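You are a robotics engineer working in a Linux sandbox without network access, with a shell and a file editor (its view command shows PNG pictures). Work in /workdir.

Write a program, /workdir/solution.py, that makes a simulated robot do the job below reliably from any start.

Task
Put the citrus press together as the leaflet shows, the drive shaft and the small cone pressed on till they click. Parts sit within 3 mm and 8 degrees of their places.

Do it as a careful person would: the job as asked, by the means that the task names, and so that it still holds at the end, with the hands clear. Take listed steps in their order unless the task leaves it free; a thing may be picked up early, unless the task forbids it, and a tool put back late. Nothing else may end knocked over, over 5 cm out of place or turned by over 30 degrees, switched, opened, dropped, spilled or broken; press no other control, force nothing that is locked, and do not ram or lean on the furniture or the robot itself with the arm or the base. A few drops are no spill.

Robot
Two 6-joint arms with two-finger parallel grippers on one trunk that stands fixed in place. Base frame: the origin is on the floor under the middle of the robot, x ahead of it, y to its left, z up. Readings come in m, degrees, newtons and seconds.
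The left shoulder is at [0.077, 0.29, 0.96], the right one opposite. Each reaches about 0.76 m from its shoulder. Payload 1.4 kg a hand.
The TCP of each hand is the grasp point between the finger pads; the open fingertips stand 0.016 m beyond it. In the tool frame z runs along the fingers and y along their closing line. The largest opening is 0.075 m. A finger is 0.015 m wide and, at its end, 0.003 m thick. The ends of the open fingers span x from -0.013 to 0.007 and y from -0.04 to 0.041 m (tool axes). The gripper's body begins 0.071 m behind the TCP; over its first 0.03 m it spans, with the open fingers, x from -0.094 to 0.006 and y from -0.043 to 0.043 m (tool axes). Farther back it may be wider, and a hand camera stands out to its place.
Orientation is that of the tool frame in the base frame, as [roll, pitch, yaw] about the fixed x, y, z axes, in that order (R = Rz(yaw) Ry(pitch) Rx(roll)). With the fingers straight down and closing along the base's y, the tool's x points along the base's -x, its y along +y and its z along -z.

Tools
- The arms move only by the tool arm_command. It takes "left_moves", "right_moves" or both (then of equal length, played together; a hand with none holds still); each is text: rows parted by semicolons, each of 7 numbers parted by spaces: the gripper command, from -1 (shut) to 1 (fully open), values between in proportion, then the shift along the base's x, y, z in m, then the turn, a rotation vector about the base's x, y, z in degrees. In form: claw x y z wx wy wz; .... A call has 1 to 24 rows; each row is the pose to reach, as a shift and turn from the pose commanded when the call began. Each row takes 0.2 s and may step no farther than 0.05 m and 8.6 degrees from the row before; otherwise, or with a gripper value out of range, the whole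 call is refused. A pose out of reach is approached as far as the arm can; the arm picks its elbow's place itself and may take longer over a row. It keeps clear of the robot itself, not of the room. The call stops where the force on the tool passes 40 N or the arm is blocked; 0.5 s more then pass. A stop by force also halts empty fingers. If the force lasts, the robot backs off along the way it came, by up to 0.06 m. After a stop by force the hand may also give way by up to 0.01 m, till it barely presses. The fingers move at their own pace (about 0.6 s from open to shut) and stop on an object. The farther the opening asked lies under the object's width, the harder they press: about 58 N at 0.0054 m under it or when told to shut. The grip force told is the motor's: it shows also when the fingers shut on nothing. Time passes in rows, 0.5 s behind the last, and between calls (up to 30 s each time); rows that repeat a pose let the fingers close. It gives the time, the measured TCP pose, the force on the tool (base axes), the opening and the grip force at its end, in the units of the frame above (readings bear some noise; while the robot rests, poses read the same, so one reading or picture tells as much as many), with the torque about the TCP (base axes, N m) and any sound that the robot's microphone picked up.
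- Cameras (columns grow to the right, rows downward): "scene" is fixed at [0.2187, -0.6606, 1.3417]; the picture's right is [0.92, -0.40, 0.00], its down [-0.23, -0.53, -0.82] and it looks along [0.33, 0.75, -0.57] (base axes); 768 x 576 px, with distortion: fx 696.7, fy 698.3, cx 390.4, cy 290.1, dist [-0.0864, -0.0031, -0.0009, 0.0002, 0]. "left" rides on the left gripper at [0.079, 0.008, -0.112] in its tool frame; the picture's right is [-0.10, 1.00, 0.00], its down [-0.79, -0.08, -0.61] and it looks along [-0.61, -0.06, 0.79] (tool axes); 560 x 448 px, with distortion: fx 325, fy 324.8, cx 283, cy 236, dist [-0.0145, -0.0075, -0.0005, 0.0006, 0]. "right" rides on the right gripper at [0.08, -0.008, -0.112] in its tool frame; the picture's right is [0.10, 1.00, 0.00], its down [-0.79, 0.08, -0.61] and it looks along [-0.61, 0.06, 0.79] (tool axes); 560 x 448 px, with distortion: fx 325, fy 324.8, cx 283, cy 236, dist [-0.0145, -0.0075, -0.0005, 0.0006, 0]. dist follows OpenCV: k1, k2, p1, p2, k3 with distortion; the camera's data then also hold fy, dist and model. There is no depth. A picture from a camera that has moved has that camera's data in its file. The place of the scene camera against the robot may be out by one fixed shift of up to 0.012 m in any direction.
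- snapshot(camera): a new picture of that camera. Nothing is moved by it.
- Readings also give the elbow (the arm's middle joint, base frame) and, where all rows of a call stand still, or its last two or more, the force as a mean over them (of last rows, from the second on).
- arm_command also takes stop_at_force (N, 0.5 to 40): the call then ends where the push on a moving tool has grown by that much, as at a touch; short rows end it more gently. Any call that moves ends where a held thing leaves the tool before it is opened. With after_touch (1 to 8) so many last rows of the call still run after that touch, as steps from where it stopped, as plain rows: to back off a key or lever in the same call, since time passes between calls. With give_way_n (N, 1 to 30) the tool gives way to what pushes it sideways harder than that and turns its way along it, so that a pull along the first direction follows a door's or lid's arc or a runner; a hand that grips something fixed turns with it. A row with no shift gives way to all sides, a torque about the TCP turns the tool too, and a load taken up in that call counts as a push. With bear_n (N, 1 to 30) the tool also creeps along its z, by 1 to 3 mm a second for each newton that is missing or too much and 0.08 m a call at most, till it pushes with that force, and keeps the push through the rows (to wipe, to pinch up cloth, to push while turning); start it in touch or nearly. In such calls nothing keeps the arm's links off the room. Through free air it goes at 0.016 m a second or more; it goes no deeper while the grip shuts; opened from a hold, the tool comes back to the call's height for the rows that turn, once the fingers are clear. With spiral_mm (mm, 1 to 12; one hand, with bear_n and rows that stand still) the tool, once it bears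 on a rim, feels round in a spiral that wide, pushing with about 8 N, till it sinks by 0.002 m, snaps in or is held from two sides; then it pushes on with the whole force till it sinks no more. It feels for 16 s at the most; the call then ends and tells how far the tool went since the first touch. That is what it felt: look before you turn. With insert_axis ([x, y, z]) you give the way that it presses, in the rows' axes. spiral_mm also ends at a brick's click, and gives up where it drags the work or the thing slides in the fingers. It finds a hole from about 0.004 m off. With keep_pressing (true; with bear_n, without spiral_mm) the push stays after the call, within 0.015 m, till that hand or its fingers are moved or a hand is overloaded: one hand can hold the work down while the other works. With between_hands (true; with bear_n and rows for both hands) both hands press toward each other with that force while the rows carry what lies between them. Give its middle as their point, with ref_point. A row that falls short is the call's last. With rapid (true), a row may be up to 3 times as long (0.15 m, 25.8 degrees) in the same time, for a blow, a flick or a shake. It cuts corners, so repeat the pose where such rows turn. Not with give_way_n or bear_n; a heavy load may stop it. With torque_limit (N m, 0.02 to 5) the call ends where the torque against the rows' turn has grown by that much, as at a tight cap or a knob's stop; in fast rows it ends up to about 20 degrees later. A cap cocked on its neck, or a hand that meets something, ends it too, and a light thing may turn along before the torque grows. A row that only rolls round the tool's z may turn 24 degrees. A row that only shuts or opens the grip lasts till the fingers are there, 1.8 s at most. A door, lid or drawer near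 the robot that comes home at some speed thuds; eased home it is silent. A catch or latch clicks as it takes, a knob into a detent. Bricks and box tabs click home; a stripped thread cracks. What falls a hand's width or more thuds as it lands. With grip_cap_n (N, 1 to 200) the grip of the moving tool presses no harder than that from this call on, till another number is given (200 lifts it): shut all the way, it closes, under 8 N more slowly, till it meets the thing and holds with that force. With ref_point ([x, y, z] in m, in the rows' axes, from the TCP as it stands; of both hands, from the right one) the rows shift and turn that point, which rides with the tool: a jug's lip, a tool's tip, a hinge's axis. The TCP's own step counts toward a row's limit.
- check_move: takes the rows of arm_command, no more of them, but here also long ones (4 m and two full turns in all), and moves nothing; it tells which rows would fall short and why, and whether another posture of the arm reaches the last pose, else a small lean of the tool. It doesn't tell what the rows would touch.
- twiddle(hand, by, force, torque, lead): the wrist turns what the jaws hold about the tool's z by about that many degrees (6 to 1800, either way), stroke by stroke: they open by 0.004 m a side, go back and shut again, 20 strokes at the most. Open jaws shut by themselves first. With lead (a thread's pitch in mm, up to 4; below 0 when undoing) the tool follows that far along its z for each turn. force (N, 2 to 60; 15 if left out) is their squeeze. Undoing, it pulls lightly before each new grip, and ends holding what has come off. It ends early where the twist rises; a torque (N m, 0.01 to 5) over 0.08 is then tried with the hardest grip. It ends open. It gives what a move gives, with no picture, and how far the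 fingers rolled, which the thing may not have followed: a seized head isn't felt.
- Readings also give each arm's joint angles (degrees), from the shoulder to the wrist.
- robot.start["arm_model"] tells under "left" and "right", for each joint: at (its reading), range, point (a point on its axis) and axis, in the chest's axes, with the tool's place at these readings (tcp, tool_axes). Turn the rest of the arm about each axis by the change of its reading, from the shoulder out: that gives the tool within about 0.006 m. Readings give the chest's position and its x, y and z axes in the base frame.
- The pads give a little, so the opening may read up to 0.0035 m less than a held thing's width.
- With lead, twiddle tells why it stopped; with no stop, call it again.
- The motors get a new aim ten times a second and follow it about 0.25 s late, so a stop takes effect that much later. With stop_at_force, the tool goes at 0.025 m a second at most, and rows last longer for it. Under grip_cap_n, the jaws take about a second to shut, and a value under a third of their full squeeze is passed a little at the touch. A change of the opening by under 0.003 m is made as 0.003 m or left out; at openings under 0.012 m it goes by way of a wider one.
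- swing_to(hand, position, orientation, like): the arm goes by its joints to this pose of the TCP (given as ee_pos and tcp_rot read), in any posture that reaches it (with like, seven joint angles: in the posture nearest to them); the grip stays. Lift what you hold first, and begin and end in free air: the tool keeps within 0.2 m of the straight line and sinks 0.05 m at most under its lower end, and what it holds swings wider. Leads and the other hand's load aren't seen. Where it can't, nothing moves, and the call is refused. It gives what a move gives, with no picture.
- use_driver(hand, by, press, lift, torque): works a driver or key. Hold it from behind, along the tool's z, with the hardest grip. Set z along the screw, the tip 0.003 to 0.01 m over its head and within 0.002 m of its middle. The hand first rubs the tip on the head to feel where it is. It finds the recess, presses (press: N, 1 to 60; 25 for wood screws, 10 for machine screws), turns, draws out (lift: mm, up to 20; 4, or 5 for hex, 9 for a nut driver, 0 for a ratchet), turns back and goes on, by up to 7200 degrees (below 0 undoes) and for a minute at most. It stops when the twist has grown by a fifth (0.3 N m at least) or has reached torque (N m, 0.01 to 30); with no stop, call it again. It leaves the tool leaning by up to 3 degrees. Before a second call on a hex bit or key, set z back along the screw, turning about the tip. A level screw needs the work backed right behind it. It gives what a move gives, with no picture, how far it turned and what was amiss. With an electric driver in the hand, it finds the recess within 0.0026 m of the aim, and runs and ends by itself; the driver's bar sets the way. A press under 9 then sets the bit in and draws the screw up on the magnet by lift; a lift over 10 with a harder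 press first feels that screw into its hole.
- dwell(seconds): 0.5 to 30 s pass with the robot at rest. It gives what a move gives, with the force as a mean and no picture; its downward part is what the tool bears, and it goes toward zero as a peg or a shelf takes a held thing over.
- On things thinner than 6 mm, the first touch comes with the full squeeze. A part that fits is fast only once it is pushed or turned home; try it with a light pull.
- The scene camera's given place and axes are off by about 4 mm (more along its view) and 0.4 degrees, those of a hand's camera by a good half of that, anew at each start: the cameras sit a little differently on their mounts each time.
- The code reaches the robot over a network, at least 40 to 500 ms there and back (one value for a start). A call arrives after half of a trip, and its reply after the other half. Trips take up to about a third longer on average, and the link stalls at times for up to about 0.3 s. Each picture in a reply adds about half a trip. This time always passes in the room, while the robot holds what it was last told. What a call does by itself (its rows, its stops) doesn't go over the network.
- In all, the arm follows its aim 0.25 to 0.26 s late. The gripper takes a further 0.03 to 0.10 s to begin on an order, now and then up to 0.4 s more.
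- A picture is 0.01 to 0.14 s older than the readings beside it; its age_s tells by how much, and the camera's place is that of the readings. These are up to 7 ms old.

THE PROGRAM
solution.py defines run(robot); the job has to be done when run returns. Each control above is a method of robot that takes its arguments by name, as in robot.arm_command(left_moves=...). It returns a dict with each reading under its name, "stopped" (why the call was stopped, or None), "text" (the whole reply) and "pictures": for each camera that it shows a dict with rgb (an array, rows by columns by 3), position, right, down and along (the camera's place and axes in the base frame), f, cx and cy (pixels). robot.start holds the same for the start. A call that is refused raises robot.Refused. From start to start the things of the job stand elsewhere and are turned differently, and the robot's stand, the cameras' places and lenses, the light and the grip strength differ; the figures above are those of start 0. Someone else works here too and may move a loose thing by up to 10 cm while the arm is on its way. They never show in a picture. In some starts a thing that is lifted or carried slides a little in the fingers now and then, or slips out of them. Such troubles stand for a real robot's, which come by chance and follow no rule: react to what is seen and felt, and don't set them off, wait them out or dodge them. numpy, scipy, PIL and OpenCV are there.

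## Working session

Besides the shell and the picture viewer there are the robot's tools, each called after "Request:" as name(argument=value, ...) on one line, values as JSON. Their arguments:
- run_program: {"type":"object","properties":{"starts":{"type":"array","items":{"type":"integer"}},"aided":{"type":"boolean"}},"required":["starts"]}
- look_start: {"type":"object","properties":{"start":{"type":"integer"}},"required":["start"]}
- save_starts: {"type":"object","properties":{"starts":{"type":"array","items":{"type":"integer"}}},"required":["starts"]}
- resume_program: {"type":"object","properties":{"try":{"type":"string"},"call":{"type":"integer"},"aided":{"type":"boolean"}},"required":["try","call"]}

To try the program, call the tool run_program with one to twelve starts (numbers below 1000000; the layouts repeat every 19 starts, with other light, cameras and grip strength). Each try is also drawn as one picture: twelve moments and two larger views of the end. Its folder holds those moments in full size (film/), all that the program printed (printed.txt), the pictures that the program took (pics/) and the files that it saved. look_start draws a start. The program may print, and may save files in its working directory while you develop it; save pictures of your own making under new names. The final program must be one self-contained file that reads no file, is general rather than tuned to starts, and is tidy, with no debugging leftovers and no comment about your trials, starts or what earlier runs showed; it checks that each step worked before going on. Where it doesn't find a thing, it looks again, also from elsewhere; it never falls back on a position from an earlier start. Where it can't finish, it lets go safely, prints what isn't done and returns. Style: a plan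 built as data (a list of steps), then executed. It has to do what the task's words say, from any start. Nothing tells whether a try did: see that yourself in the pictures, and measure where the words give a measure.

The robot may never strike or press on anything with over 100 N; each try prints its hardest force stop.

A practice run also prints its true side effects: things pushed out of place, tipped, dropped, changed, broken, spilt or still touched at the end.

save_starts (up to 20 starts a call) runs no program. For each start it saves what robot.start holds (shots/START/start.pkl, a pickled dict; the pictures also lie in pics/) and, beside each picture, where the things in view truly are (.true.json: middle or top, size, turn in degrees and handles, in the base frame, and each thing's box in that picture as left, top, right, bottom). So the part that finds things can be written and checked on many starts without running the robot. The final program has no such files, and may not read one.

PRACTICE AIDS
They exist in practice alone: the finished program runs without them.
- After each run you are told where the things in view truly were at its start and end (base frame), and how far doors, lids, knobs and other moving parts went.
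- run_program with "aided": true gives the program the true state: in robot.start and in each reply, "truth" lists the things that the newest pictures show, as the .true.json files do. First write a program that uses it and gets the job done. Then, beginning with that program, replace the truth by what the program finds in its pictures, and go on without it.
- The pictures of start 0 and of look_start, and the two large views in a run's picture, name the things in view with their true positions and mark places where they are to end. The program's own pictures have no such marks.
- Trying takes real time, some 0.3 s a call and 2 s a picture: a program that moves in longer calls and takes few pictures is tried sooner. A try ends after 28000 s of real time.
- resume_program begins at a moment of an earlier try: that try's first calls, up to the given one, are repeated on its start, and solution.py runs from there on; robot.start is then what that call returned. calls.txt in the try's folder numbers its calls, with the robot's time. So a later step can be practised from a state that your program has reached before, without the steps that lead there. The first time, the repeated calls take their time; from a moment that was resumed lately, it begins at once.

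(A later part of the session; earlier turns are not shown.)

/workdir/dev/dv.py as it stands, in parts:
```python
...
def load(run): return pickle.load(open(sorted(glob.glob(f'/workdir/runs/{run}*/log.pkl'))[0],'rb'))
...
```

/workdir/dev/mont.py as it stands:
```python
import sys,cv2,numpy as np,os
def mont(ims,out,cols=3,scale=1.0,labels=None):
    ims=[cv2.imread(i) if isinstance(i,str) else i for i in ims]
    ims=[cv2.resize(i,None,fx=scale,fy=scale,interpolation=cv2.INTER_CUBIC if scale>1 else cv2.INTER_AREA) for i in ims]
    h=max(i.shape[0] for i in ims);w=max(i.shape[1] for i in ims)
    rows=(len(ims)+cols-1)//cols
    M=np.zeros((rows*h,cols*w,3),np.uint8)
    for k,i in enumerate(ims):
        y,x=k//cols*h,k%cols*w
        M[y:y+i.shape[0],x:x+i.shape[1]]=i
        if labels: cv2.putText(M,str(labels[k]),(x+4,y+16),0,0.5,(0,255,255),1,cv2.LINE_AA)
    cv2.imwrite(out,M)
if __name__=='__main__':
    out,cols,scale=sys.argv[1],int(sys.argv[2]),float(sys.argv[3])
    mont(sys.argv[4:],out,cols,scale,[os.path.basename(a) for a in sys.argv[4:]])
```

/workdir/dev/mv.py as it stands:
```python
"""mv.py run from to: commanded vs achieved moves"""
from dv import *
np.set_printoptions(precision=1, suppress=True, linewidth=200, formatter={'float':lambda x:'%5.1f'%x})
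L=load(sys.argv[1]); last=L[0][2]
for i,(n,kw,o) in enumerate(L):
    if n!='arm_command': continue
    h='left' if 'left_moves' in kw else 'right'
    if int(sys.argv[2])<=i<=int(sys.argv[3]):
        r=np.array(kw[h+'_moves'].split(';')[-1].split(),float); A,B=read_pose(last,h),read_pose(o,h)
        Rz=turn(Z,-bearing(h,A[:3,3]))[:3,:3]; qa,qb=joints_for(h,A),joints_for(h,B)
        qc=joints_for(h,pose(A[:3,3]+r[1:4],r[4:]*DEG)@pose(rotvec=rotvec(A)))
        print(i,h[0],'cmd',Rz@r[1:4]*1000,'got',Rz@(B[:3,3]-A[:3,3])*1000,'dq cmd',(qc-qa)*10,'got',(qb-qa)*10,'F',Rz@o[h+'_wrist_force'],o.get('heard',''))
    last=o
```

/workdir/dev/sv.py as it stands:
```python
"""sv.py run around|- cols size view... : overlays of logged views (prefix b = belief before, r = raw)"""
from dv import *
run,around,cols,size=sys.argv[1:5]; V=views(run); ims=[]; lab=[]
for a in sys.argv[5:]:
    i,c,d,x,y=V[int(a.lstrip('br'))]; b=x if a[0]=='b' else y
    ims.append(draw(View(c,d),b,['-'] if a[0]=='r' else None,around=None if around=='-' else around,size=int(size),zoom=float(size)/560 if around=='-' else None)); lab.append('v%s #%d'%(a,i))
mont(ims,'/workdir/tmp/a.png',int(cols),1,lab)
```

```bash
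cd /workdir && grep -v "search" runs/009_start2/printed.txt | cut -c1-230 | head -215
```

```text
#0  v0 scene 
#0  v1 left wipw 0.95(21.2) hols 0.98(18.0) strs 0.66(24.7) cons 0.86(15.7) basb 0.82(22.6) jugj 0.88(26.0) rins 0.95(18.5) conl 0.95(15.6) shad 0.74(18.0)
#0  v2 right basb 0.69(15.7) strs 0.45(19.4) covd 0.80(15.6) wipw 0.92(13.2) cons 0.91(12.5) hols 0.91(12.3) conl 0.96(13.4) rins 0.97(13.4) domy 0.64(15.7) shad 0.70(12.4) jugj 0.89(17.1)
#3  v3 scene 
#5  v4 left basb 1.05(2.6) strs 0.88(2.9) covd 0.76(2.3) rins 0.92(3.0) conl 0.98(2.9) jugj 1.07(3.5)
#8  v5 right basb 1.09(0.5) strs 1.10(4.4) jugj 0.70(2.0) rins 0.95(2.8) hols 1.01(7.6) cons 1.01(5.7) wipw 0.99(4.9) shad 1.12(7.8) domy 0.76(6.6) conl 0.93(3.0) covd 1.50(1.6)
#9 (np.float64(0.5940979209031707), np.float64(-0.28069791907675856), np.float64(0.12637940166013478)) -88.00071571869071
#9 ===== drive shaft Transfer(cost=np.float64(1.731957691258292), hand='right', yaw=0, lean=22, spin=90)
#13  v6 right wipw 1.03(13.1) hols 1.01(13.9) shad 1.14(13.8) domy 0.90(14.7) jugj 0.85(12.9)
#17  v7 right wipw 1.22(1.3) hols 0.99(1.3) shad 1.13(1.3) domy 0.75(1.4) jugj 1.04(1.5)
#21  v8 right hols 1.05(0.9) wipw 1.20(0.9) shad 1.12(0.8) domy 0.71(0.8)
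#25  v9 right hols 1.02(0.4) wipw 1.21(0.5) shad 1.08(0.3) domy 0.88(0.8)
#27  v10 right hols 0.77(3.0) wipw 0.48(2.7) shad 1.23(1.1) domy 0.53(2.7) jugj 0.72(2.3)
#27 drive shaft in right: [14.53  0.05 42.81] [  -0.74 -157.94    0.15]
#31  v11 right strs 1.00(8.1) basb 1.11(8.4) jugj 0.90(9.1) shad 1.23(0.3) covd 0.00(7.9)
#31 drive shaft in right: [14.28  0.08 42.8 ] [  -0.56 -157.84    0.17] drive shaft in base: [-4.76  7.77 82.22] [ 0.49  0.08 89.68]
#36  v12 right basb 1.13(0.9) strs 1.08(0.8) jugj 0.92(0.8) shad 1.23(0.1) covd 0.58(0.8)
#36 gate 14 drive shaft in base: [-0.06  0.56 69.55] [ 0.04  0.27 90.2 ]
#40 True drive shaft in base: [-0.21  0.94 57.91] [-0.04 -0.12 89.91] [-0.2, -1.1, -0.2]
#46 seat -1.4128115333099203 drive shaft in base: [-0.53  1.08 48.59] [ 0.11 -0.13 89.92] [-1.8, -1.1, 6.3]
#47  v13 right basb 1.13(1.4) strs 1.10(1.5) jugj 0.91(1.2) shad 1.25(0.1) covd 0.63(1.7)
#47 drive shaft in base: [-0.23  1.29 49.97] [-0.05 -0.08 90.02]
#48 arm_command right {'bear_n': 8, 'insert_axis': [0, 0, -1]} F [-2.3, -0.6, 8.7] w 0.0169 57.4 []
#48 drive shaft in base: [-0.21  1.33 49.57] [-0.05 -0.08 90.03]
#49 arm_command right {'bear_n': 13, 'insert_axis': [0, 0, -1]} F [-2.7, -0.5, 12.1] w 0.0169 56.8 []
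#49 drive shaft in base: [-0.05  1.75 48.96] [-0.04 -0.23 90.18]
#50 arm_command right {'bear_n': 18, 'insert_axis': [0, 0, -1]} F [-5.5, -3.4, 17.0] w 0.0169 56.8 ['heard: snap']
#50 drive shaft in base: [-0.35  1.5  46.96] [ 0.04 -0.   90.28]
#51 arm_command right {'bear_n': 1, 'insert_axis': [0, 0, -1]} F [-4.2, -2.9, 6.2] w 0.0169 56.9 []
#51 drive shaft in base: [-0.08  1.   48.67] [ 0.04 -0.   90.28]
#52 drive shaft in base: [-0.02  1.11 49.08] [-0.2   0.09 90.17] [-6.6, -4.9, 3.2]
#55  v14 right strs 1.10(1.4) basb 1.16(1.1) jugj 1.01(1.0) shad 1.24(0.6) covd 1.09(1.3) domy 0.49(1.1)
#55 SEATED drive shaft in base: [ 0.03  0.53 49.01] [-0.22  0.31 89.93]
#55 checkpoint shaftd call 54
#55 ===== seal ring Transfer(cost=np.float64(2.4290304876357562), hand='right', yaw=36, lean=36, spin=84)
#60  v15 right basb 1.03(1.7) rins 0.79(3.6) wipw 1.03(4.1) cons 0.86(5.2) jugj 0.72(2.8) hols 0.42(5.7) domy 1.06(5.2) shad 1.02(1.9)
#63  v16 right basb 0.99(1.2) rins 0.83(1.1) cons 0.89(1.2) jugj 0.70(1.5) wipw 1.01(1.4) hols 0.27(1.3) conl 0.36(1.0) domy 0.75(1.8)
#66  v17 right basb 1.04(0.4) rins 0.79(0.4) cons 0.98(0.4) jugj 0.68(0.6) wipw 1.16(0.4) hols 0.31(0.4) conl 0.45(0.4) domy 0.67(0.7)
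#73  v18 right basb 0.96(0.6) rins 0.56(0.4) cons 0.86(0.5) wipw 1.04(0.5) jugj 0.62(0.5) hols 0.17(0.5) conl 0.27(0.5) domy 0.74(0.7)
#75  v19 right basb 1.04(0.9) wipw 1.05(0.6) rins 0.65(5.7) cons 0.99(0.8) hols 0.43(0.7) jugj 0.67(0.6) domy 1.03(0.3) shad 1.10(1.0)
#75 seal ring in right: [ 3.06 -0.74 23.09] [  45.03 -140.15  -16.25]
#79  v20 right basb 1.20(4.0) rins 0.79(1.2) jugj 0.85(4.5) shad 1.16(3.6) wipw 1.12(4.3) strs 0.93(3.9) domy 0.78(5.0)
#79 seal ring in right: [ 2.4  -0.69 24.07] [  44.95 -140.55  -16.47] seal ring in base: [ -5.81   0.04 153.55] [ 0.39 -0.09 83.92]
#84  v21 right basb 1.17(0.6) rins 0.75(0.0) jugj 0.82(0.6) wipw 1.13(0.5) shad 1.11(0.6) strs 1.06(0.6) domy 0.80(0.6)
#89  v22 right basb 1.16(0.3) rins 0.73(0.1) jugj 0.79(0.3) wipw 1.15(0.2) shad 1.15(0.3) strs 1.08(0.5) domy 0.80(0.2)
#94  v23 right basb 1.14(0.2) rins 0.72(0.1) jugj 0.83(0.2) wipw 1.11(0.2) shad 1.14(0.2) strs 1.05(0.2) domy 0.83(0.3)
#99  v24 right basb 1.15(0.7) rins 0.72(0.1) jugj 0.79(0.7) wipw 1.15(0.6) shad 1.14(0.7) strs 1.09(0.7) domy 0.84(0.7)
#99 gate 91 seal ring in base: [  0.37  -0.41 144.34] [ 0.02 -0.1  83.88]
#103 True seal ring in base: [ -0.94   0.8  137.42] [ 0.03 -0.02 83.81] [-0.7, 0.2, 1.2]
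#113  v25 right basb 0.88(1.6) jugj 0.74(1.7) strs 0.55(2.0) wipw 1.03(1.6) rins 0.21(0.0) shad 0.85(1.5) domy 0.69(2.3)
#118  v26 right basb 0.91(0.6) jugj 0.80(0.5) strs 0.76(1.0) wipw 1.01(0.4) rins 0.21(0.0) shad 0.91(0.6) domy 0.76(0.6)
#122  v27 right basb 0.88(0.6) jugj 0.79(0.7) strs 0.79(0.7) wipw 0.94(0.5) rins 0.21(0.0) shad 0.94(0.6) domy 0.78(0.8)
#122 gate 66.3 seal ring in base: [ -0.64   0.09 120.28] [-0.11  0.12 83.68]
#127 True seal ring in base: [ -2.66   4.23 111.  ] [-0.34  0.09 83.93] [1.6, 1.5, 2.2]
#130 seat 51.87928149768955 seal ring in base: [ -3.03   4.95 101.88] [ 0.55  0.06 83.73] [-2.0, -1.0, 9.0]
#131  v28 right basb 0.92(3.4) strs 0.93(3.9) jugj 0.77(3.2) shad 0.89(3.2) rins 0.22(0.0) domy 0.77(2.8) wipw 1.12(2.8)
#131 seal ring in base: [ -2.57   5.6  105.02] [ 0.56 -0.21 83.38]
#132 seal ring in base: [ -2.19   5.5  105.5 ] [ 0.43 -0.28 83.29] [-0.9, -1.0, 5.4]
#135  v29 right basb 1.15(2.4) strs 1.10(3.0) wipw 1.16(2.0) jugj 0.83(2.7) rins 0.33(2.3) shad 0.99(2.3) domy 0.87(2.4)
#135 SEATED seal ring in base: [-0.  0. 50.] [ 0.  -0.  83.8]
#135 checkpoint rings call 134
#135 ===== jug Transfer(cost=np.float64(4.8213821668890136), hand='left', yaw=0, lean=36, spin=0)
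#139  v30 left jugj 0.92(3.3) domy 0.61(3.6)
#143  v31 left jugj 0.86(1.4) domy 0.62(1.4)
#147  v32 left domy 0.73(0.8) jugj 0.81(0.3)
#150  v33 left jugj 0.82(0.2) domy 0.67(0.6)
#152  v34 left jugj 0.78(0.1) domy 0.52(0.0)
#152 jug in left: [21.15 -0.   38.02] [   4.64 -143.88   -1.41]
#154 arm_command left {} F [0.1, 0.5, -1.1] w 0.0363 57.5 ['left hand out of reach, approached as far as the arm can: row 9 (row 9: joint 4 at its end (1 is at the shoulder); short by 0.007 m and 6.0 degrees)']
#157  v35 left strs 0.71(2.7) jugj 1.09(0.1) covd 0.61(2.5) basb 1.15(2.2) shad 0.31(2.0) conl 0.93(2.2)
#157 jug in left: [21.17  0.04 38.1 ] [   5.4  -143.75   -1.6 ] jug in base: [ -2.31   1.71 157.06] [-1.39 -0.   -0.69]
#161  v36 left jugj 1.03(0.0) covd 0.56(0.5) basb 1.15(0.3) shad 0.33(0.3) conl 1.08(0.5) rins 0.00(0.3) strs 0.65(0.4)
#161 gate 91 jug in base: [ -0.19  -0.28 144.69] [ 0.01 -0.1  -0.11]
#165 True jug in base: [  1.24  -0.94 134.12] [-0.41  0.05 -0.28] [0.6, 0.6, -0.8]
#175  v37 left basb 0.91(1.5) strs 0.61(1.9) jugj 0.89(0.0) rins 0.44(1.4) covd 0.60(1.9) shad 0.37(1.4) conl 1.00(1.7)
#180  v38 left strs 0.46(1.0) jugj 0.83(0.0) rins 0.39(1.2) covd 0.57(1.0) shad 0.78(1.6) conl 0.97(1.0) basb 0.60(1.0)
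#185  v39 left basb 0.84(0.4) strs 0.58(0.3) jugj 0.86(0.0) rins 0.43(0.4) shad 0.66(0.3) covd 0.61(0.3) conl 0.95(0.3)
#190  v40 left basb 0.89(0.5) strs 0.56(0.5) jugj 0.84(0.0) rins 0.42(0.5) covd 0.61(0.4) shad 0.78(0.4) conl 0.93(0.4)
#190 gate 10.5 jug in base: [ 0.69 -1.19 64.35] [-0.02  0.07 -0.01]
#194 True jug in base: [ 0.23  0.24 56.06] [ 0.07 -0.02  0.16] [-0.4, -0.6, -0.2]
#199 seat -0.7374014210817634 jug in base: [ 0.92  1.32 49.26] [ 0.02 -0.22  0.17] [-0.6, -0.2, 4.0]
#200  v41 left basb 0.89(0.9) strs 0.57(1.1) rins 0.51(0.9) jugj 0.93(0.0) covd 0.68(1.2) shad 0.78(0.8) conl 0.98(1.2)
#200 jug in base: [ 1.02  1.25 50.13] [-0.04 -0.29  0.01]
#201 jug in base: [ 1.02  1.25 50.53] [-0.04 -0.29  0.01] [-1.0, 0.7, 0.4]
#204  v42 left strs 0.84(1.2) basb 0.75(1.2) covd 0.71(1.3) jugj 0.83(1.7) shad 0.87(1.2) rins 0.58(1.1) conl 0.96(1.4)
#204 SEATED jug in base: [ 0.72  0.69 50.76] [-0.55 -0.84 -3.3 ]
#204 checkpoint jugj call 203
#204 ===== strainer Transfer(cost=np.float64(1.5511057377608903), hand='right', yaw=24, lean=22, spin=84)
#210  v43 right basb 0.96(6.4) jugj 0.44(6.2) covd 0.00(5.8) strs 0.91(5.9)
#213  v44 right strs 0.88(0.7) basb 0.79(0.7) jugj 0.52(0.7) covd 0.85(1.0)
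#217  v45 right basb 0.73(0.3) covd 0.69(0.2) jugj 0.75(0.4) strs 0.78(0.2)
#224  v46 right basb 0.80(0.4) covd 0.65(0.1) jugj 0.69(0.6) strs 0.86(0.6)
#226  v47 right strs 0.83(0.2) basb 0.85(1.0) jugj 0.50(0.9) covd 1.00(1.4)
#226 strainer in right: [ 8.44 -0.01 23.34] [  32.94 -155.05   -6.5 ]
#229  v48 right strs 0.90(0.1) basb 0.76(2.9) jugj 0.88(2.6) rins 0.47(2.5) wipw 1.07(2.9) domy 0.77(3.4) shad 0.52(2.5)
#229 strainer in right: [ 8.37 -0.   23.29] [  32.78 -155.18   -6.86] strainer in base: [  3.51  -1.89 152.79] [-0.74 -0.7  83.96]
#234  v49 right strs 0.91(0.0) basb 0.74(0.5) jugj 0.96(0.5) rins 0.49(0.5) wipw 1.13(0.4) domy 0.76(0.4) shad 0.52(0.5)
#237  v50 right strs 0.92(0.0) basb 0.82(0.3) jugj 0.99(0.4) rins 0.56(0.3) wipw 1.10(0.5) domy 0.81(0.8) shad 0.44(0.3)
#237 gate 46 strainer in base: [ -0.32  -0.32 143.38] [-0.14 -0.03 84.01]
#239 True strainer in base: [ -0.51   0.17 136.75] [ 0.16 -0.17 84.08] [0.1, 0.6, 0.0]
#244  v51 right strs 0.92(0.0) basb 0.82(1.1) jugj 0.97(1.0) rins 0.65(3.8) wipw 1.20(1.3) domy 0.76(1.6) shad 0.59(1.1)
#249  v52 right strs 0.90(0.0) basb 0.81(0.2) jugj 0.91(0.3) rins 0.71(0.2) wipw 1.20(0.3) domy 0.78(0.4) shad 0.52(0.2)
#254  v53 right strs 0.90(0.0) basb 0.86(0.8) jugj 0.91(0.8) rins 0.68(0.9) wipw 1.16(1.0) domy 0.79(1.4) shad 0.53(0.8)
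#259  v54 right strs 0.88(0.0) basb 0.84(0.4) jugj 0.88(0.3) rins 0.66(0.4) wipw 1.16(0.4) shad 0.54(0.4) domy 0.77(0.6)
#259 gate 21.7 strainer in base: [  0.16   0.16 118.64] [ 0.03 -0.19 83.77]
#262 True strainer in base: [  0.13  -0.06 109.67] [ 0.18  0.1  84.13] [3.5, 2.6, 0.3]
#267  v55 right strs 0.83(0.0) basb 0.91(0.5) jugj 0.98(0.5) shad 0.56(0.5) domy 0.76(0.5) wipw 1.19(0.4) rins 0.00(0.5)
#270  v56 right strs 0.87(0.0) basb 0.82(0.8) jugj 0.96(0.8) shad 0.55(0.8) domy 0.72(1.1) wipw 1.20(0.8) rins 0.42(0.8)
#270 gate 7 strainer in base: [  0.35   0.44 105.15] [-0.19 -0.02 83.92]
#274 True strainer in base: [-0.18  0.66 97.01] [ 0.4  -0.06 84.05] [-1.7, -1.1, -0.8]
#279 seat -0.9802111321491651 strainer in base: [-0.18  1.05 93.62] [ 0.1  -0.16 83.86] [-1.1, -0.2, 8.9]
#280  v57 right strs 0.79(0.0) basb 0.90(1.0) shad 0.74(1.0) jugj 0.93(1.0) domy 0.71(1.4) wipw 1.36(1.1)
#280 strainer in base: [ 0.17  1.21 94.55] [ 0.19 -0.17 83.92]
#281 strainer in base: [ 0.07  1.04 94.87] [ 0.09 -0.13 83.88] [-2.8, -0.9, 4.4]
#284  v58 right strs 0.88(1.9) basb 0.86(1.1) shad 1.06(1.1) wipw 1.05(1.0) jugj 0.91(1.1) domy 0.77(1.2)
#284 SEATED strainer in base: [ 0.31  0.74 95.1 ] [-0.27 -0.06 83.99]
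#284 checkpoint strainers call 283
#284 ===== wiper Transfer(cost=np.float64(1.933885238178252), hand='right', yaw=315, lean=22, spin=180)
#289  v59 right wipw 1.11(4.1) hols 0.23(4.3) domy 0.78(5.0) basb 1.01(3.5)
#292  v60 right wipw 0.97(1.6) hols 0.23(1.5) basb 0.99(1.7) domy 0.92(1.8)
#296  v61 right wipw 0.94(0.8) hols 0.27(0.8) basb 1.00(0.8) domy 0.96(1.0)
#299  v62 right wipw 1.06(1.0) hols 0.73(1.9) basb 0.97(0.2) domy 0.48(2.2)
#301  v63 right wipw 1.15(0.2) hols 1.08(0.5) basb 1.17(0.4) domy 0.51(0.4)
#301 wiper in right: [ 9.47 -0.14 33.79] [ -62.89 -146.42   11.6 ]
#304  v64 right strs 0.87(2.3) wipw 1.10(0.2) domy 0.88(3.8) shad 1.09(2.3) basb 0.84(2.4) jugj 1.00(2.3)
#304 wiper in right: [ 9.59 -0.12 33.63] [ -62.82 -146.42   11.8 ] wiper in base: [ -4.83  -0.68 156.56] [  -0.91   -0.15 -179.47]
#309  v65 right strs 0.81(0.4) wipw 1.03(0.1) basb 0.98(0.4) domy 0.86(0.2) shad 0.91(0.3) jugj 0.80(0.3)
#314  v66 right strs 0.85(0.8) wipw 1.03(0.1) basb 0.98(0.9) domy 0.85(1.2) shad 0.93(0.8) jugj 0.93(0.9)
#318  v67 right strs 0.81(0.4) wipw 1.02(0.1) basb 0.92(0.5) domy 0.81(0.3) shad 0.87(0.5) jugj 0.80(0.4)
#318 gate 25 wiper in base: [ -0.15  -0.62 128.58] [  -0.15   -0.16 -179.93]
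#323 True wiper in base: [  0.22  -0.13 117.49] [ -0.51   0.62 179.92] [-0.4, 0.1, 1.4]
#329 seat -1.2586022814998188 wiper in base: [ -0.35   0.84 100.04] [  0.05  -0.37 179.98] [-3.1, -1.9, 4.9]
#330  v68 right strs 0.78(0.9) wipw 0.90(0.1) basb 0.83(1.0) jugj 0.82(0.9) domy 0.86(1.0) shad 0.59(0.9)
#330 wiper in base: [ -0.19   1.17 100.88] [  0.06  -0.56 179.96]
#331 wiper in base: [ -0.08   0.88 101.4 ] [  0.05  -0.35 179.95] [-0.5, -0.3, 1.6]
#334  v69 right strs 0.83(1.0) wipw 1.02(0.8) basb 1.02(0.9) domy 0.91(1.2) jugj 0.92(0.9) shad 0.90(1.0)
#334 SEATED wiper in base: [ -0.14   0.77 100.63] [  0.27   0.32 179.67]
#334 checkpoint wiperw call 333
#334 ===== small cone Transfer(cost=np.float64(1.726777843672453), hand='right', yaw=60, lean=22, spin=90)
#338  v70 right cons 0.92(4.5) hols 1.07(4.4) basb 0.97(2.7) domy 0.69(4.4)
#342  v71 right cons 0.85(1.4) hols 1.09(1.7) basb 1.03(1.8) domy 0.82(2.8)
#346  v72 right cons 0.80(0.5) hols 1.07(0.4) conl 0.85(0.7)
#349  v73 right cons 0.83(1.1) hols 1.08(0.3) conl 0.83(0.4)
#351  v74 right cons 0.89(0.1) hols 0.87(0.7) basb 0.97(1.1) domy 0.70(2.2)
#351 small cone in right: [ 6.55  0.22 21.37] [  80.37 -139.07  -14.71]
#358  v75 right strs 0.87(1.9) wipw 0.91(1.9) cons 0.80(0.3) basb 0.91(1.7) hols 1.13(4.2) domy 0.51(5.1) jugj 0.96(1.8)
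#358 small cone in right: [ 6.82  0.19 21.2 ] [  80.15 -138.67  -14.9 ] small cone in base: [  3.96   1.17 156.87] [-0.01  0.24 89.3 ]
#363  v76 right strs 0.82(0.3) wipw 0.91(0.3) cons 0.80(0.2) basb 0.94(0.3) hols 1.16(0.6) domy 0.54(0.6) jugj 0.95(0.3)
#368  v77 right strs 0.78(0.2) wipw 0.93(0.2) cons 0.77(0.1) basb 0.91(0.3) hols 1.16(0.4) domy 0.53(0.5) jugj 0.88(0.2)
#370  v78 right strs 0.83(0.2) wipw 0.87(0.2) cons 0.79(0.0) basb 0.93(0.2) hols 1.18(0.3) domy 0.52(0.4) jugj 1.00(0.2)
#370 gate 13 small cone in base: [  0.15  -0.16 145.79] [-0.06  0.05 89.9 ]
#376 False small cone in base: [ -0.61   0.29 139.44] [ 0.38  0.07 89.68] [-1.6, -1.1, 5.6]
#377  v79 right strs 0.81(1.1) cons 0.76(0.0) wipw 0.89(1.0) basb 0.87(1.1) hols 1.14(1.2) domy 0.51(1.3) jugj 0.91(1.1)
#377 small cone in base: [ -0.08   0.43 140.45] [ 0.43  0.08 89.61]
#378 arm_command right {'bear_n': 5, 'insert_axis': [0, 0, -1], 'spiral_mm': 4} F [-2.3, -0.9, 7.2] w 0.0404 57.1 ['the right tool went since the first touch: [0.0, 0.0003, -0.0005]']
#378 small cone in base: [  0.29   1.04 139.26] [ 2.3   0.01 89.4 ]
#380 seat 9.659840601842944 small cone in base: [  0.7    1.66 137.96] [ 0.58  0.15 90.25] [-2.1, -1.6, 14.9]
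#381  v80 right strs 0.76(2.7) cons 0.75(0.0) wipw 0.91(2.7) basb 0.90(2.9) hols 1.11(3.2) domy 0.52(3.5) jugj 0.93(2.8)
#381 small cone in base: [ -1.06   0.93 139.71] [ 0.72  0.29 90.15]
#382 arm_command right {'bear_n': 8, 'insert_axis': [0, 0, -1]} F [-3.4, -1.6, 11.5] w 0.0404 56.3 []
#382 small cone in base: [ -1.27   0.8  140.15] [ 0.33  0.38 89.95]
#383 arm_command right {'bear_n': 13, 'insert_axis': [0, 0, -1]} F [-3.5, -1.6, 13.7] w 0.0404 56.9 []
#383 small cone in base: [ -1.46   0.91 139.85] [ 0.33  0.38 89.95]
#384 arm_command right {'bear_n': 18, 'insert_axis': [0, 0, -1]} F [-3.0, -1.3, 17.7] w 0.0404 57.2 []
#384 small cone in base: [ -2.1    0.94 139.19] [ 0.7   0.27 89.87]
#385 arm_command right {'bear_n': 24, 'insert_axis': [0, 0, -1]} F [-4.8, -2.5, 22.4] w 0.0404 57.0 []
#385 small cone in base: [ -2.22   1.37 138.52] [ 1.1   0.07 89.75]
#386 arm_command right {'bear_n': 30, 'insert_axis': [0, 0, -1]} F [-6.3, -4.1, 27.9] w 0.0404 56.4 []
#386 small cone in base: [ -2.67   1.85 135.75] [ 1.78  0.06 89.45]
#387 arm_command right {'bear_n': 1, 'insert_axis': [0, 0, -1]} F [-6.0, -3.1, 9.0] w 0.0404 56.5 []
#387 small cone in base: [ -2.41   1.36 139.98] [ 0.66  0.36 89.66]
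#388 small cone in base: [ -2.32   1.28 140.33] [ 0.28  0.46 89.73] [-6.4, -2.5, 5.1]
#391  v81 right strs 0.77(3.1) cons 0.35(3.0) hols 1.15(2.9) wipw 0.86(3.0) basb 0.86(3.3) domy 0.58(4.2) jugj 0.83(3.1)
#391 SEATED small cone in base: [  0.    0.  128.3] [-0.  0. 90.]
#391 checkpoint cones call 390
#391 ===== large cone Transfer(cost=np.float64(1.4359701386479695), hand='right', yaw=48, lean=22, spin=72)
#396  v82 right basb 0.86(2.0) conl 0.88(3.3) covd 0.90(3.8) hols 0.90(2.5) jugj 0.61(1.9) domy 0.84(2.3)
#400  v83 right conl 0.84(1.1) covd 0.90(1.1) basb 0.95(1.2) hols 1.05(1.3) jugj 0.78(1.1) domy 0.00(1.7)
#403  v84 right conl 0.76(0.6) covd 0.65(0.5) basb 0.86(0.3) jugj 1.11(0.3)
#410  v85 right conl 0.73(0.7) covd 0.68(0.4) basb 1.05(0.7) hols 1.08(1.2) jugj 0.88(0.7)
#412  v86 right conl 0.80(0.6) basb 0.87(1.0) covd 0.91(0.8) hols 1.05(0.9) jugj 0.59(1.0) domy 0.91(1.4)
#412 large cone in right: [ 4.41  0.07 19.28] [  65.45 -146.97  -12.18]
#419  v87 right strs 0.73(2.1) cons 0.35(2.3) conl 0.78(0.4) wipw 0.80(2.2) domy 0.91(3.0) basb 0.82(1.8) jugj 0.80(1.9)
#419 large cone in right: [ 4.69 -0.18 19.16] [  65.26 -146.82  -12.89] large cone in base: [  0.34   2.54 183.02] [-0.29  0.09 72.42]
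#422  v88 right strs 0.76(0.4) cons 0.37(0.4) conl 0.81(0.1) wipw 0.81(0.4) domy 0.82(0.9) basb 0.85(0.5) jugj 1.00(0.5)
#422 gate 35 large cone in base: [  0.29  -0.5  168.37] [-0.17 -0.11 71.99]
#424 True large cone in base: [  0.13  -0.37 161.14] [ 0.14 -0.16 71.84] [1.0, 0.9, 0.9]
#428 seat 10.696923014805407 large cone in base: [ -1.09   2.03 141.8 ] [ 0.79 -0.12 71.89] [-0.9, -0.4, 5.5]
#429  v89 right strs 0.81(1.3) conl 0.83(0.1) wipw 0.77(1.3) cons 0.33(1.3) basb 0.89(1.3) domy 0.82(0.8) jugj 0.89(1.3)
#429 large cone in base: [ -1.05   1.64 143.07] [ 0.72 -0.33 71.6 ]
#430 large cone in base: [ -1.06   1.39 143.48] [ 0.51 -0.31 71.55] [-2.6, -1.5, 1.7]
#433  v90 right strs 0.73(1.2) conl 0.56(1.2) wipw 0.88(1.2) domy 0.89(1.3) basb 0.76(1.1) jugj 0.86(1.1)
#433 SEATED large cone in base: [  0.    0.  131.1] [-0.   -0.   71.94]
#433 checkpoint conel call 432
#433 ===== dust cover Transfer(cost=np.float64(1.3933673411553804), hand='right', yaw=12, lean=22, spin=108)
#437  v91 right basb 0.85(4.3) strs 0.85(3.9) covd 1.01(3.9) wipw 0.75(3.9) conl 0.54(3.8) rins 0.26(4.1) jugj 0.75(4.1) cons 0.00(3.8) domy 0.70(4.7)
#440  v92 right basb 0.81(0.7) covd 1.00(0.6) strs 0.86(0.6) rins 0.20(0.7) wipw 0.65(0.6) jugj 0.73(0.7) conl 0.40(0.6) shad 0.56(0.7) domy 0.71(1.5)
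#444  v93 right basb 0.72(0.4) covd 0.95(0.4) strs 0.86(0.5) rins 0.19(0.4) jugj 0.74(0.5) wipw 0.68(0.5) shad 0.62(0.5) domy 0.64(0.8)
#451  v94 right covd 0.95(0.4) strs 0.87(0.3) rins 0.18(0.4) jugj 0.67(0.4) wipw 0.53(0.3) shad 0.53(0.4) domy 0.77(0.1) basb 0.68(0.4)
#453  v95 right strs 0.87(0.5) wipw 0.63(0.5) conl 0.64(1.8) jugj 0.68(0.5) rins 0.26(0.5) cons 0.27(0.5) domy 0.73(1.2) basb 0.72(0.5) covd 1.00(0.1)
#453 dust cover in right: [33.52 -0.16 91.62] [  16.49 -157.51   -3.38]
#456  v96 right covd 0.94(0.1) strs 0.56(3.0) conl 0.26(2.9) domy 0.95(3.0)
#456 dust cover in right: [33.59 -0.07 91.66] [  16.5  -157.45   -3.3 ] dust cover in base: [  1.68  -0.67 194.44] [  0.1   -0.02 107.2 ]
#459  v97 right covd 0.93(0.0) strs 0.52(0.9) conl 0.30(0.8) domy 0.92(0.8)
#459 gate 72 dust cover in base: [ -0.5   -0.23 185.03] [ -0.08   0.01 108.23]
#462 True dust cover in base: [ -0.67  -0.54 174.5 ] [ -0.13  -0.1  108.19] [-3.7, -2.9, -3.9]
#470  v98 right conl 0.39(1.2) wipw 0.49(1.2) domy 0.88(1.3) jugj 0.00(1.3) strs 0.39(1.2) covd 0.96(0.0)
#475  v99 right strs 0.42(0.8) covd 0.89(0.0) conl 0.34(0.8) wipw 0.47(0.8) domy 0.87(1.3)
#480  v100 right strs 0.46(0.6) covd 0.94(0.0) conl 0.32(0.6) wipw 0.54(0.6) domy 0.87(1.2) jugj 0.00(0.6)
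#485  v101 right strs 0.37(0.9) covd 0.94(0.0) conl 0.18(1.0) wipw 0.38(0.9) domy 0.91(1.7) basb 0.91(1.0) jugj 1.09(0.9)
#485 gate 10 dust cover in base: [  0.09  -0.44 121.75] [ -0.48  -0.02 108.47]
#490 False dust cover in base: [ -3.06   4.57 116.54] [  0.5    0.23 107.9 ] [-2.7, -0.9, 0.7]
#491  v102 right strs 0.42(0.6) covd 0.97(0.0) conl 0.13(0.6) wipw 0.39(0.6) domy 0.87(2.0)
#491 dust cover in base: [ -3.14   4.93 117.03] [  0.69   0.2  107.74]
#492 arm_command right {'bear_n': 5, 'insert_axis': [0, 0, -1], 'spiral_mm': 4} F [0.0, -0.4, 0.2] w 0.0206 56.7 ['the right tool went since the first touch: [-0.0007, -0.0002, -0.0052]', 'stopped in row 4 (right hand): it sank an
```

View /workdir/runs/009_start2/film.png

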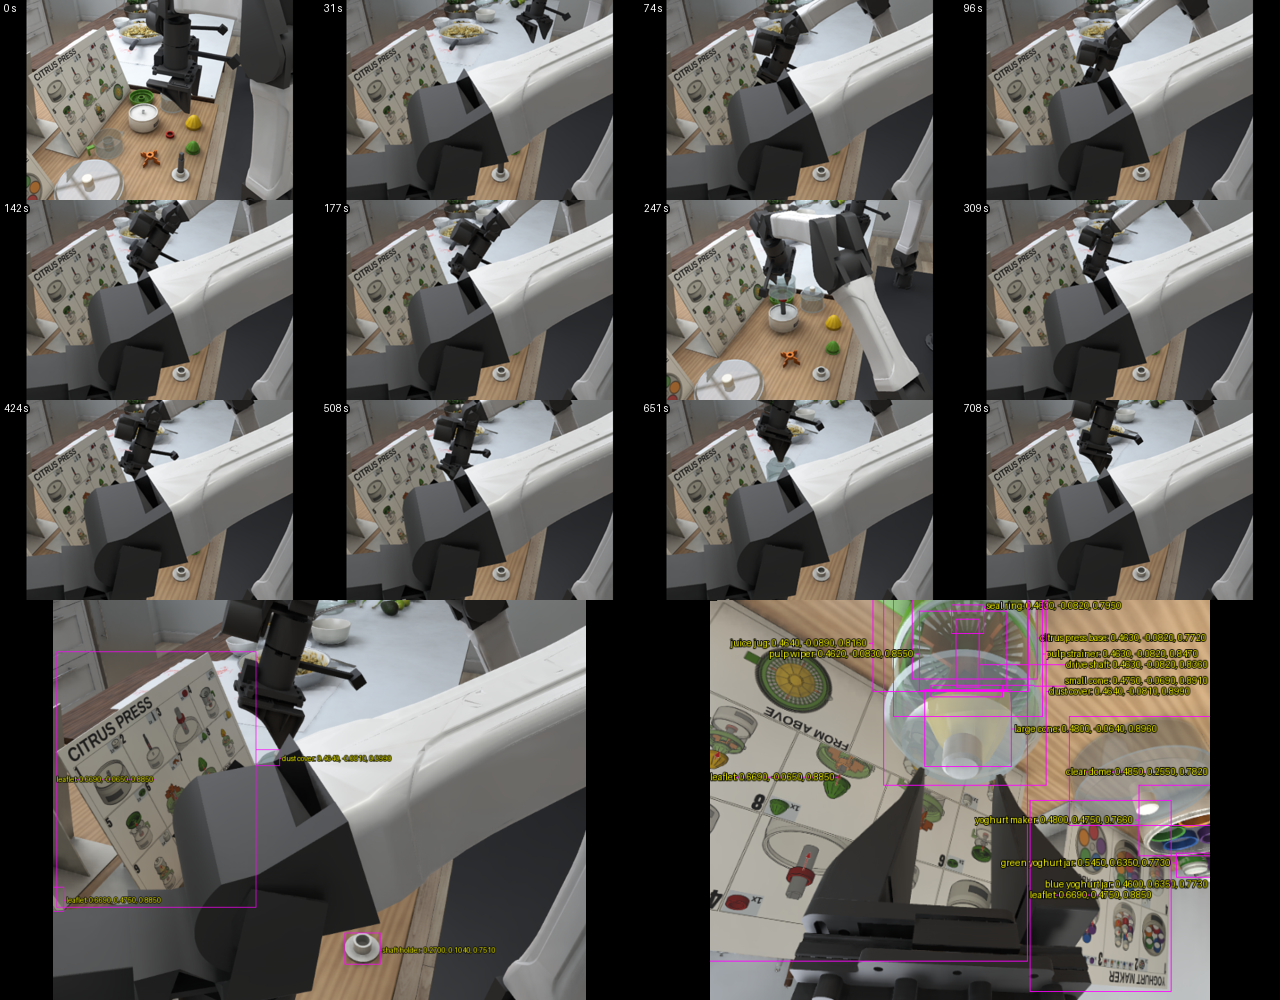

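```bash
cd /workdir
cat > tmp/k.py <<'E'
import sys; sys.path.insert(0,'dev')
from dv import *
L=load('009'); ims=[]
for i,(n,kw,o) in enumerate(L):
    if n=='snapshot' and kw['camera']=='left' and i>350:
        im=o['pictures']['left']['rgb'][::-1,::-1,::-1]; ims.append(cv2.resize(np.ascontiguousarray(im),None,fx=1.6,fy=1.6,interpolation=cv2.INTER_CUBIC)); print(i)
mont(ims,'tmp/b.png',2,1)
E
python tmp/k.py; python dev/sv.py 009 'seal ring' 4 400 r17 r18 r19 r20 r24 r25 r28 r29
```

```text
354
415
```

View /workdir/tmp/b.png

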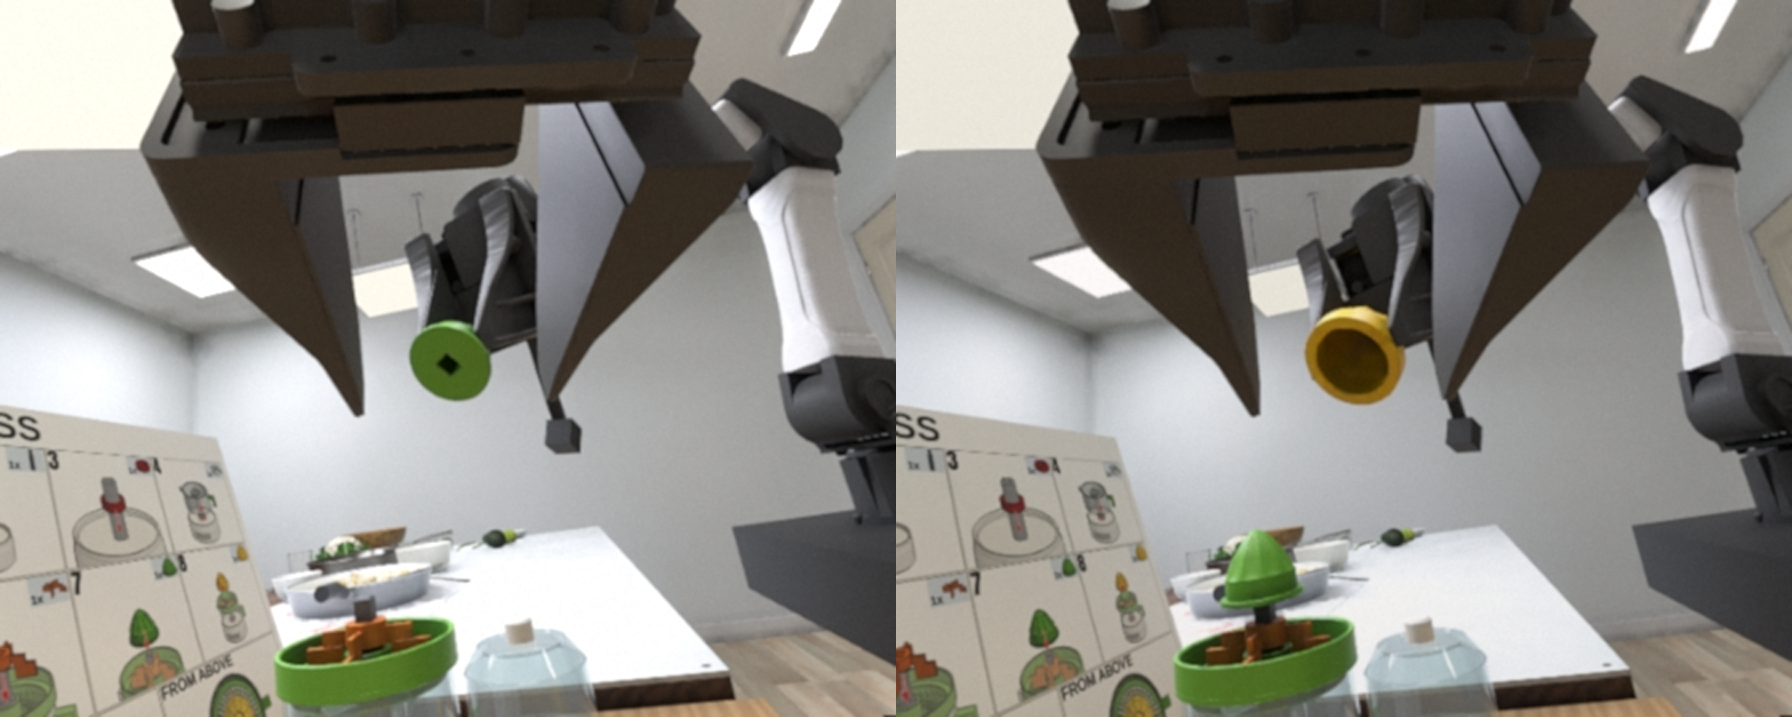

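View /workdir/tmp/a.png

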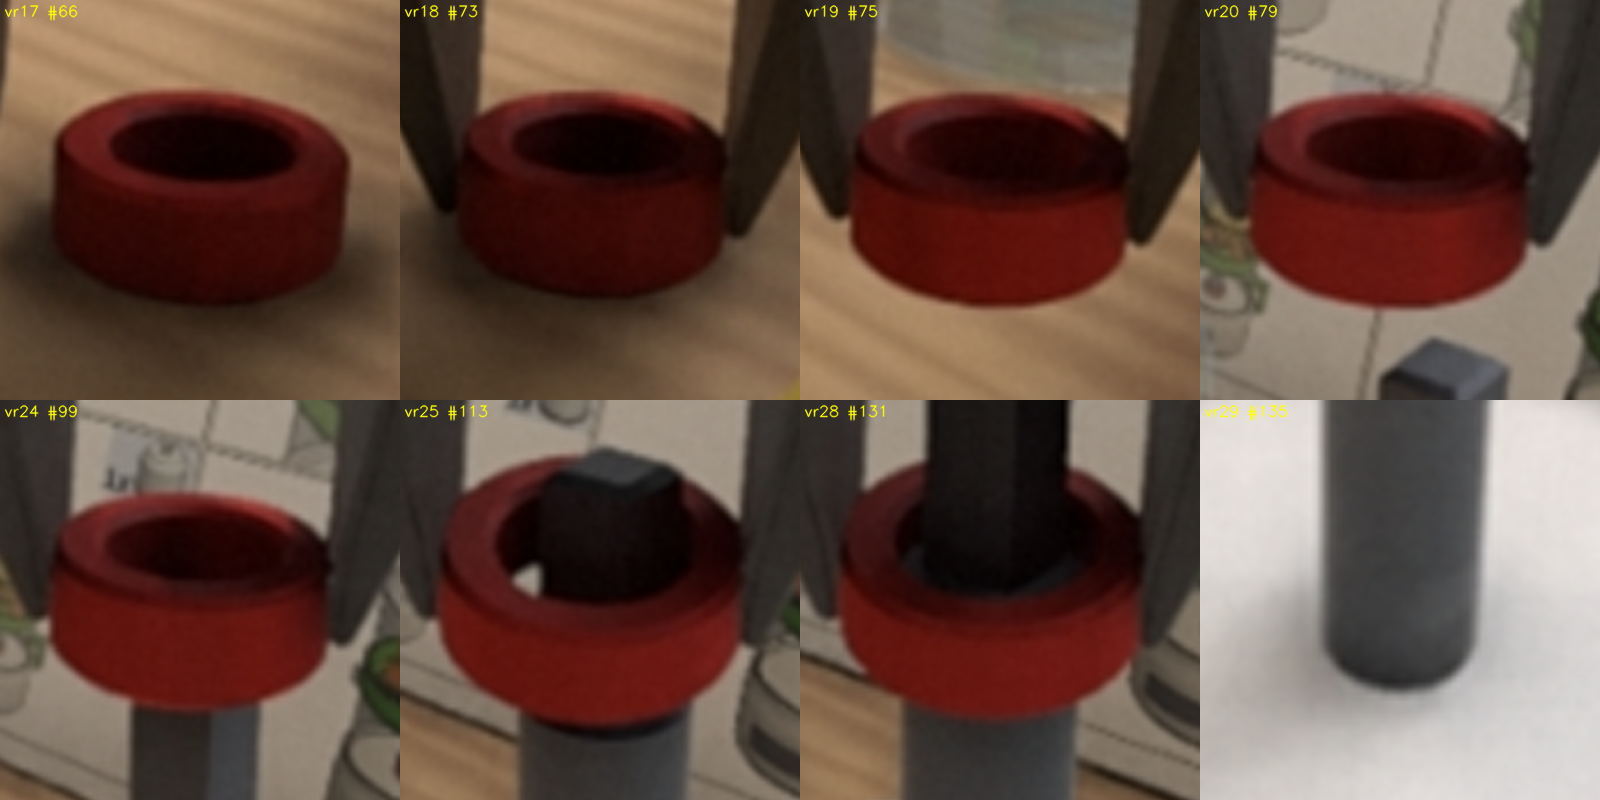

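```bash
cd /workdir && python dev/sv.py 009 'drive shaft' 4 400 r29 r35 r37 r40 r42 r48 r51 r55; python dev/mv.py 009 99 135 | cut -c1-200
```

```text
100 r cmd [  0.3   0.1  -4.0] got [  0.4  -0.2   0.1] dq cmd [ -0.1   3.7   4.4  -7.8  -0.3   1.1] got [ -0.4   0.2  -0.0  -1.1  -0.3  -0.3] F [ -1.5  -0.6   0.2] 
101 r cmd [  0.1   0.1  -4.0] got [  1.6   0.2  -2.1] dq cmd [  0.0   3.8   3.8  -6.3   0.0   1.4] got [  0.3   3.5   1.3  -6.7   0.1   0.3] F [  0.2  -0.5   0.9] 
102 r cmd [ -0.8   0.1  -4.0] got [ -0.6   0.4  -4.3] dq cmd [ -0.0   3.3   3.6  -3.5  -0.1   1.1] got [  1.1   3.8   3.8  -4.7   2.8   4.8] F [  0.3  -1.0   1.8] 
103 r cmd [ -0.5  -0.2  -2.0] got [  0.3  -0.4  -0.6] dq cmd [ -0.9   0.6   3.9  -4.1  -2.8  -3.6] got [ -1.0   1.0   0.1  -1.0  -2.4  -3.2] F [ -0.5   0.5   1.2] 
104 r cmd [ -0.6  -0.3  -9.0] got [  1.0  -0.8  -5.2] dq cmd [ -0.4   5.8  13.7 -19.2  -0.2  -0.2] got [ -1.1   1.6  13.7 -22.3  -0.6  -1.4] F [ -0.3   0.3   0.9] 
105 r cmd [ -1.1  -0.2  -4.0] got [  0.7  -0.2  -2.7] dq cmd [ -0.2   5.4  -1.2   3.1   0.3   1.2] got [ -0.5   3.0   2.9  -6.9  -0.8   0.4] F [  1.2   0.3   1.9] 
106 r cmd [ -1.5  -0.2  -3.9] got [  0.8   0.9  -3.6] dq cmd [  0.0   5.2  -1.4   4.5   1.1   0.8] got [  1.0   7.1  -2.9  -0.2  -0.2   0.7] F [  0.5  -1.0   1.4] 
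107 r cmd [ -2.1  -0.4  -4.0] got [  0.3   0.2  -1.1] dq cmd [ -0.1   1.7   5.4  -2.8   1.4   0.3] got [  0.1  -0.3   4.5  -7.2   0.1   1.8] F [  0.8   0.2   1.4] 
108 r cmd [  0.3   0.1  -3.5] got [  0.6  -0.3  -5.6] dq cmd [  0.8   7.9  -5.9   5.2   1.8  -0.7] got [ -0.3  10.8  -5.0   2.3   0.1  -0.5] F [ -0.2   0.5   0.7] 
109 r cmd [ -4.5  -0.7   1.1] got [ -0.5  -0.2   0.2] dq cmd [ -0.5 -10.4  12.2  -2.6   0.9  -1.3] got [ -0.5  -4.2   7.8  -8.5  -1.1  -1.0] F [  3.2   0.8   0.1] 
110 r cmd [ -4.0  -0.8   0.9] got [ -2.7  -0.2   0.9] dq cmd [ -0.3  -6.2   4.4   6.0   2.0  -0.2] got [  1.3  -6.2   6.5  -0.5   4.8   1.1] F [  3.5   0.5  -0.5] 
111 r cmd [ -1.3   0.2  -0.0] got [ -0.5  -0.2   0.1] dq cmd [ -0.7   0.0  -2.1   6.5  -2.8  -1.3] got [ -0.9   0.1  -1.3   3.3  -2.7  -2.4] F [  2.1   1.0  -0.2] 
112 r cmd [ -0.8  -0.2  -0.1] got [ -0.4  -0.3   0.2] dq cmd [ -0.4  -0.0  -0.7   3.1  -0.1   1.1] got [ -0.4   0.2  -1.7   3.5   0.6   2.0] F [  3.6   0.2  -0.3] 
114 r cmd [ -0.9  -0.4   0.1] got [ -1.6   1.4   0.2] dq cmd [  0.4  -0.1  -1.6   4.8   2.0  -1.8] got [  2.3  -1.1  -0.8   5.8   1.2  -1.5] F [ -3.3  -0.4  -0.8] 
115 r cmd [  0.7  -0.4  -0.1] got [ -0.2  -1.2   0.3] dq cmd [ -0.2   1.0  -0.8  -1.0   0.9  -0.3] got [ -1.5  -0.1  -1.0   2.1   0.3   0.4] F [  1.4   0.6  -0.1] 
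116 r cmd [  1.0  -0.0  -0.4] got [ -0.1  -0.2  -0.1] dq cmd [  0.2   1.1   0.2  -3.1   0.5  -0.7] got [ -0.3  -0.1   0.4  -0.3  -0.2  -0.2] F [  1.5   1.1   0.0] 
117 r cmd [  1.1  -0.0  -0.3] got [  1.7  -0.2  -0.4] dq cmd [  0.3   1.2  -0.2  -2.9   0.7  -0.5] got [ -0.8   2.0  -0.5  -4.5  -2.4  -3.0] F [  2.7   1.4  -1.1] 
119 r cmd [ -1.2  -0.5   0.2] got [ -0.2   0.0   0.0] dq cmd [ -0.2  -1.9   1.7   1.3   2.3   3.4] got [  0.9  -0.5   0.8  -0.4   2.5   0.7] F [  3.7   1.1   0.4] 
120 r cmd [ -1.0  -0.0   0.2] got [ -0.6  -0.1   0.7] dq cmd [ -0.4  -1.4   0.9   1.7  -0.2   2.7] got [ -0.9  -0.6  -1.9   4.6  -0.9   4.1] F [  6.8   1.1  -0.5] 
121 r cmd [ -0.4  -0.4  -0.5] got [ -0.0   0.4  -0.3] dq cmd [ -0.2  -0.8   2.9  -2.9   0.6  -1.4] got [  1.0   0.8  -0.8   0.9   1.6   0.8] F [  1.8   0.6  -0.5] 
123 r cmd [ -0.2  -0.3  -4.0] got [  1.8  -0.2  -1.1] dq cmd [ -0.3   2.2   7.4 -10.8  -0.2  -1.7] got [ -0.2  -0.8   8.1 -16.3  -0.1  -0.7] F [  3.1  -0.7   0.0] 
124 r cmd [ -1.2  -0.3  -3.9] got [  1.0   0.4  -0.8] dq cmd [ -0.3   5.7  -1.9   4.0  -0.1  -1.0] got [  0.3   0.5   3.2  -7.7  -0.4   1.2] F [  2.7   0.2   0.4] 
125 r cmd [ -1.7  -0.4  -3.9] got [  0.7  -0.2  -0.7] dq cmd [ -0.2   6.9  -5.6  10.4   0.4  -2.0] got [ -0.1   3.2  -3.7   2.5  -0.2  -1.7] F [  1.4   1.3   0.9] 
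126 r cmd [  0.5   0.0  -3.9] got [  0.9   0.0  -3.5] dq cmd [  0.3  10.1  -9.2   8.8   0.9   0.2] got [  0.2  11.5 -12.7  12.2  -0.0  -1.0] F [  1.0   0.6   1.8] 
127 r cmd [ -0.0   0.0  -2.8] got [  0.3  -0.1  -3.1] dq cmd [  0.2   1.7   5.1  -8.1   0.8   1.1] got [ -0.2   4.5   0.4  -2.9  -0.0  -0.2] F [  2.1   0.5   2.2] 
128 r cmd [ -3.0  -0.3  -9.1] got [  0.2  -0.1  -6.5] dq cmd [ -0.3   0.7  23.3 -27.2   0.5   0.8] got [  0.5  -0.6  22.9 -34.4   1.6  -0.8] F [  5.9   0.3   2.6] 
129 r cmd [ -2.9  -0.1  -8.9] got [  0.3  -0.5  -1.5] dq cmd [ -0.7   8.3   6.6  -6.0  -1.3   1.4] got [ -2.0   1.6   1.9  -4.4  -3.4   0.9] F [  4.5  -0.2   6.3] 
130 r cmd [  0.5   0.1  -8.9] got [  0.1  -0.2  -1.2] dq cmd [  1.0  15.2  -4.2  -1.4   2.8   1.5] got [ -0.1   4.2  -5.5   6.2   1.0   2.2] F [ -2.2   0.1   9.0] 
132 r cmd [ -0.1  -0.0   7.0] got [ -0.2   0.0   0.5] dq cmd [ -0.0  -6.8  -7.8  14.7  -0.0  -0.0] got [  0.5  -0.4  -1.2   2.5   1.3   0.3] F [ -1.3  -0.4   5.4] 
133 r cmd [  0.0   0.0   0.0] got [-22.3  -1.5 -21.9] dq cmd [  0.0   0.0   0.0   0.0   0.0   0.0] got [  0.1  17.9   1.8  46.2   5.3  -0.9] F [ -1.0   0.6   1.0] 
134 r cmd [ -0.8  -0.0  68.5] got [ -9.0  -1.8  55.6] dq cmd [ -0.0 -55.8 -88.5 144.3  -0.0  -0.0] got [ -1.3 -48.7 -74.8 145.4   2.3  -1.7] F [ -0.7   0.5  -0.3] 
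```

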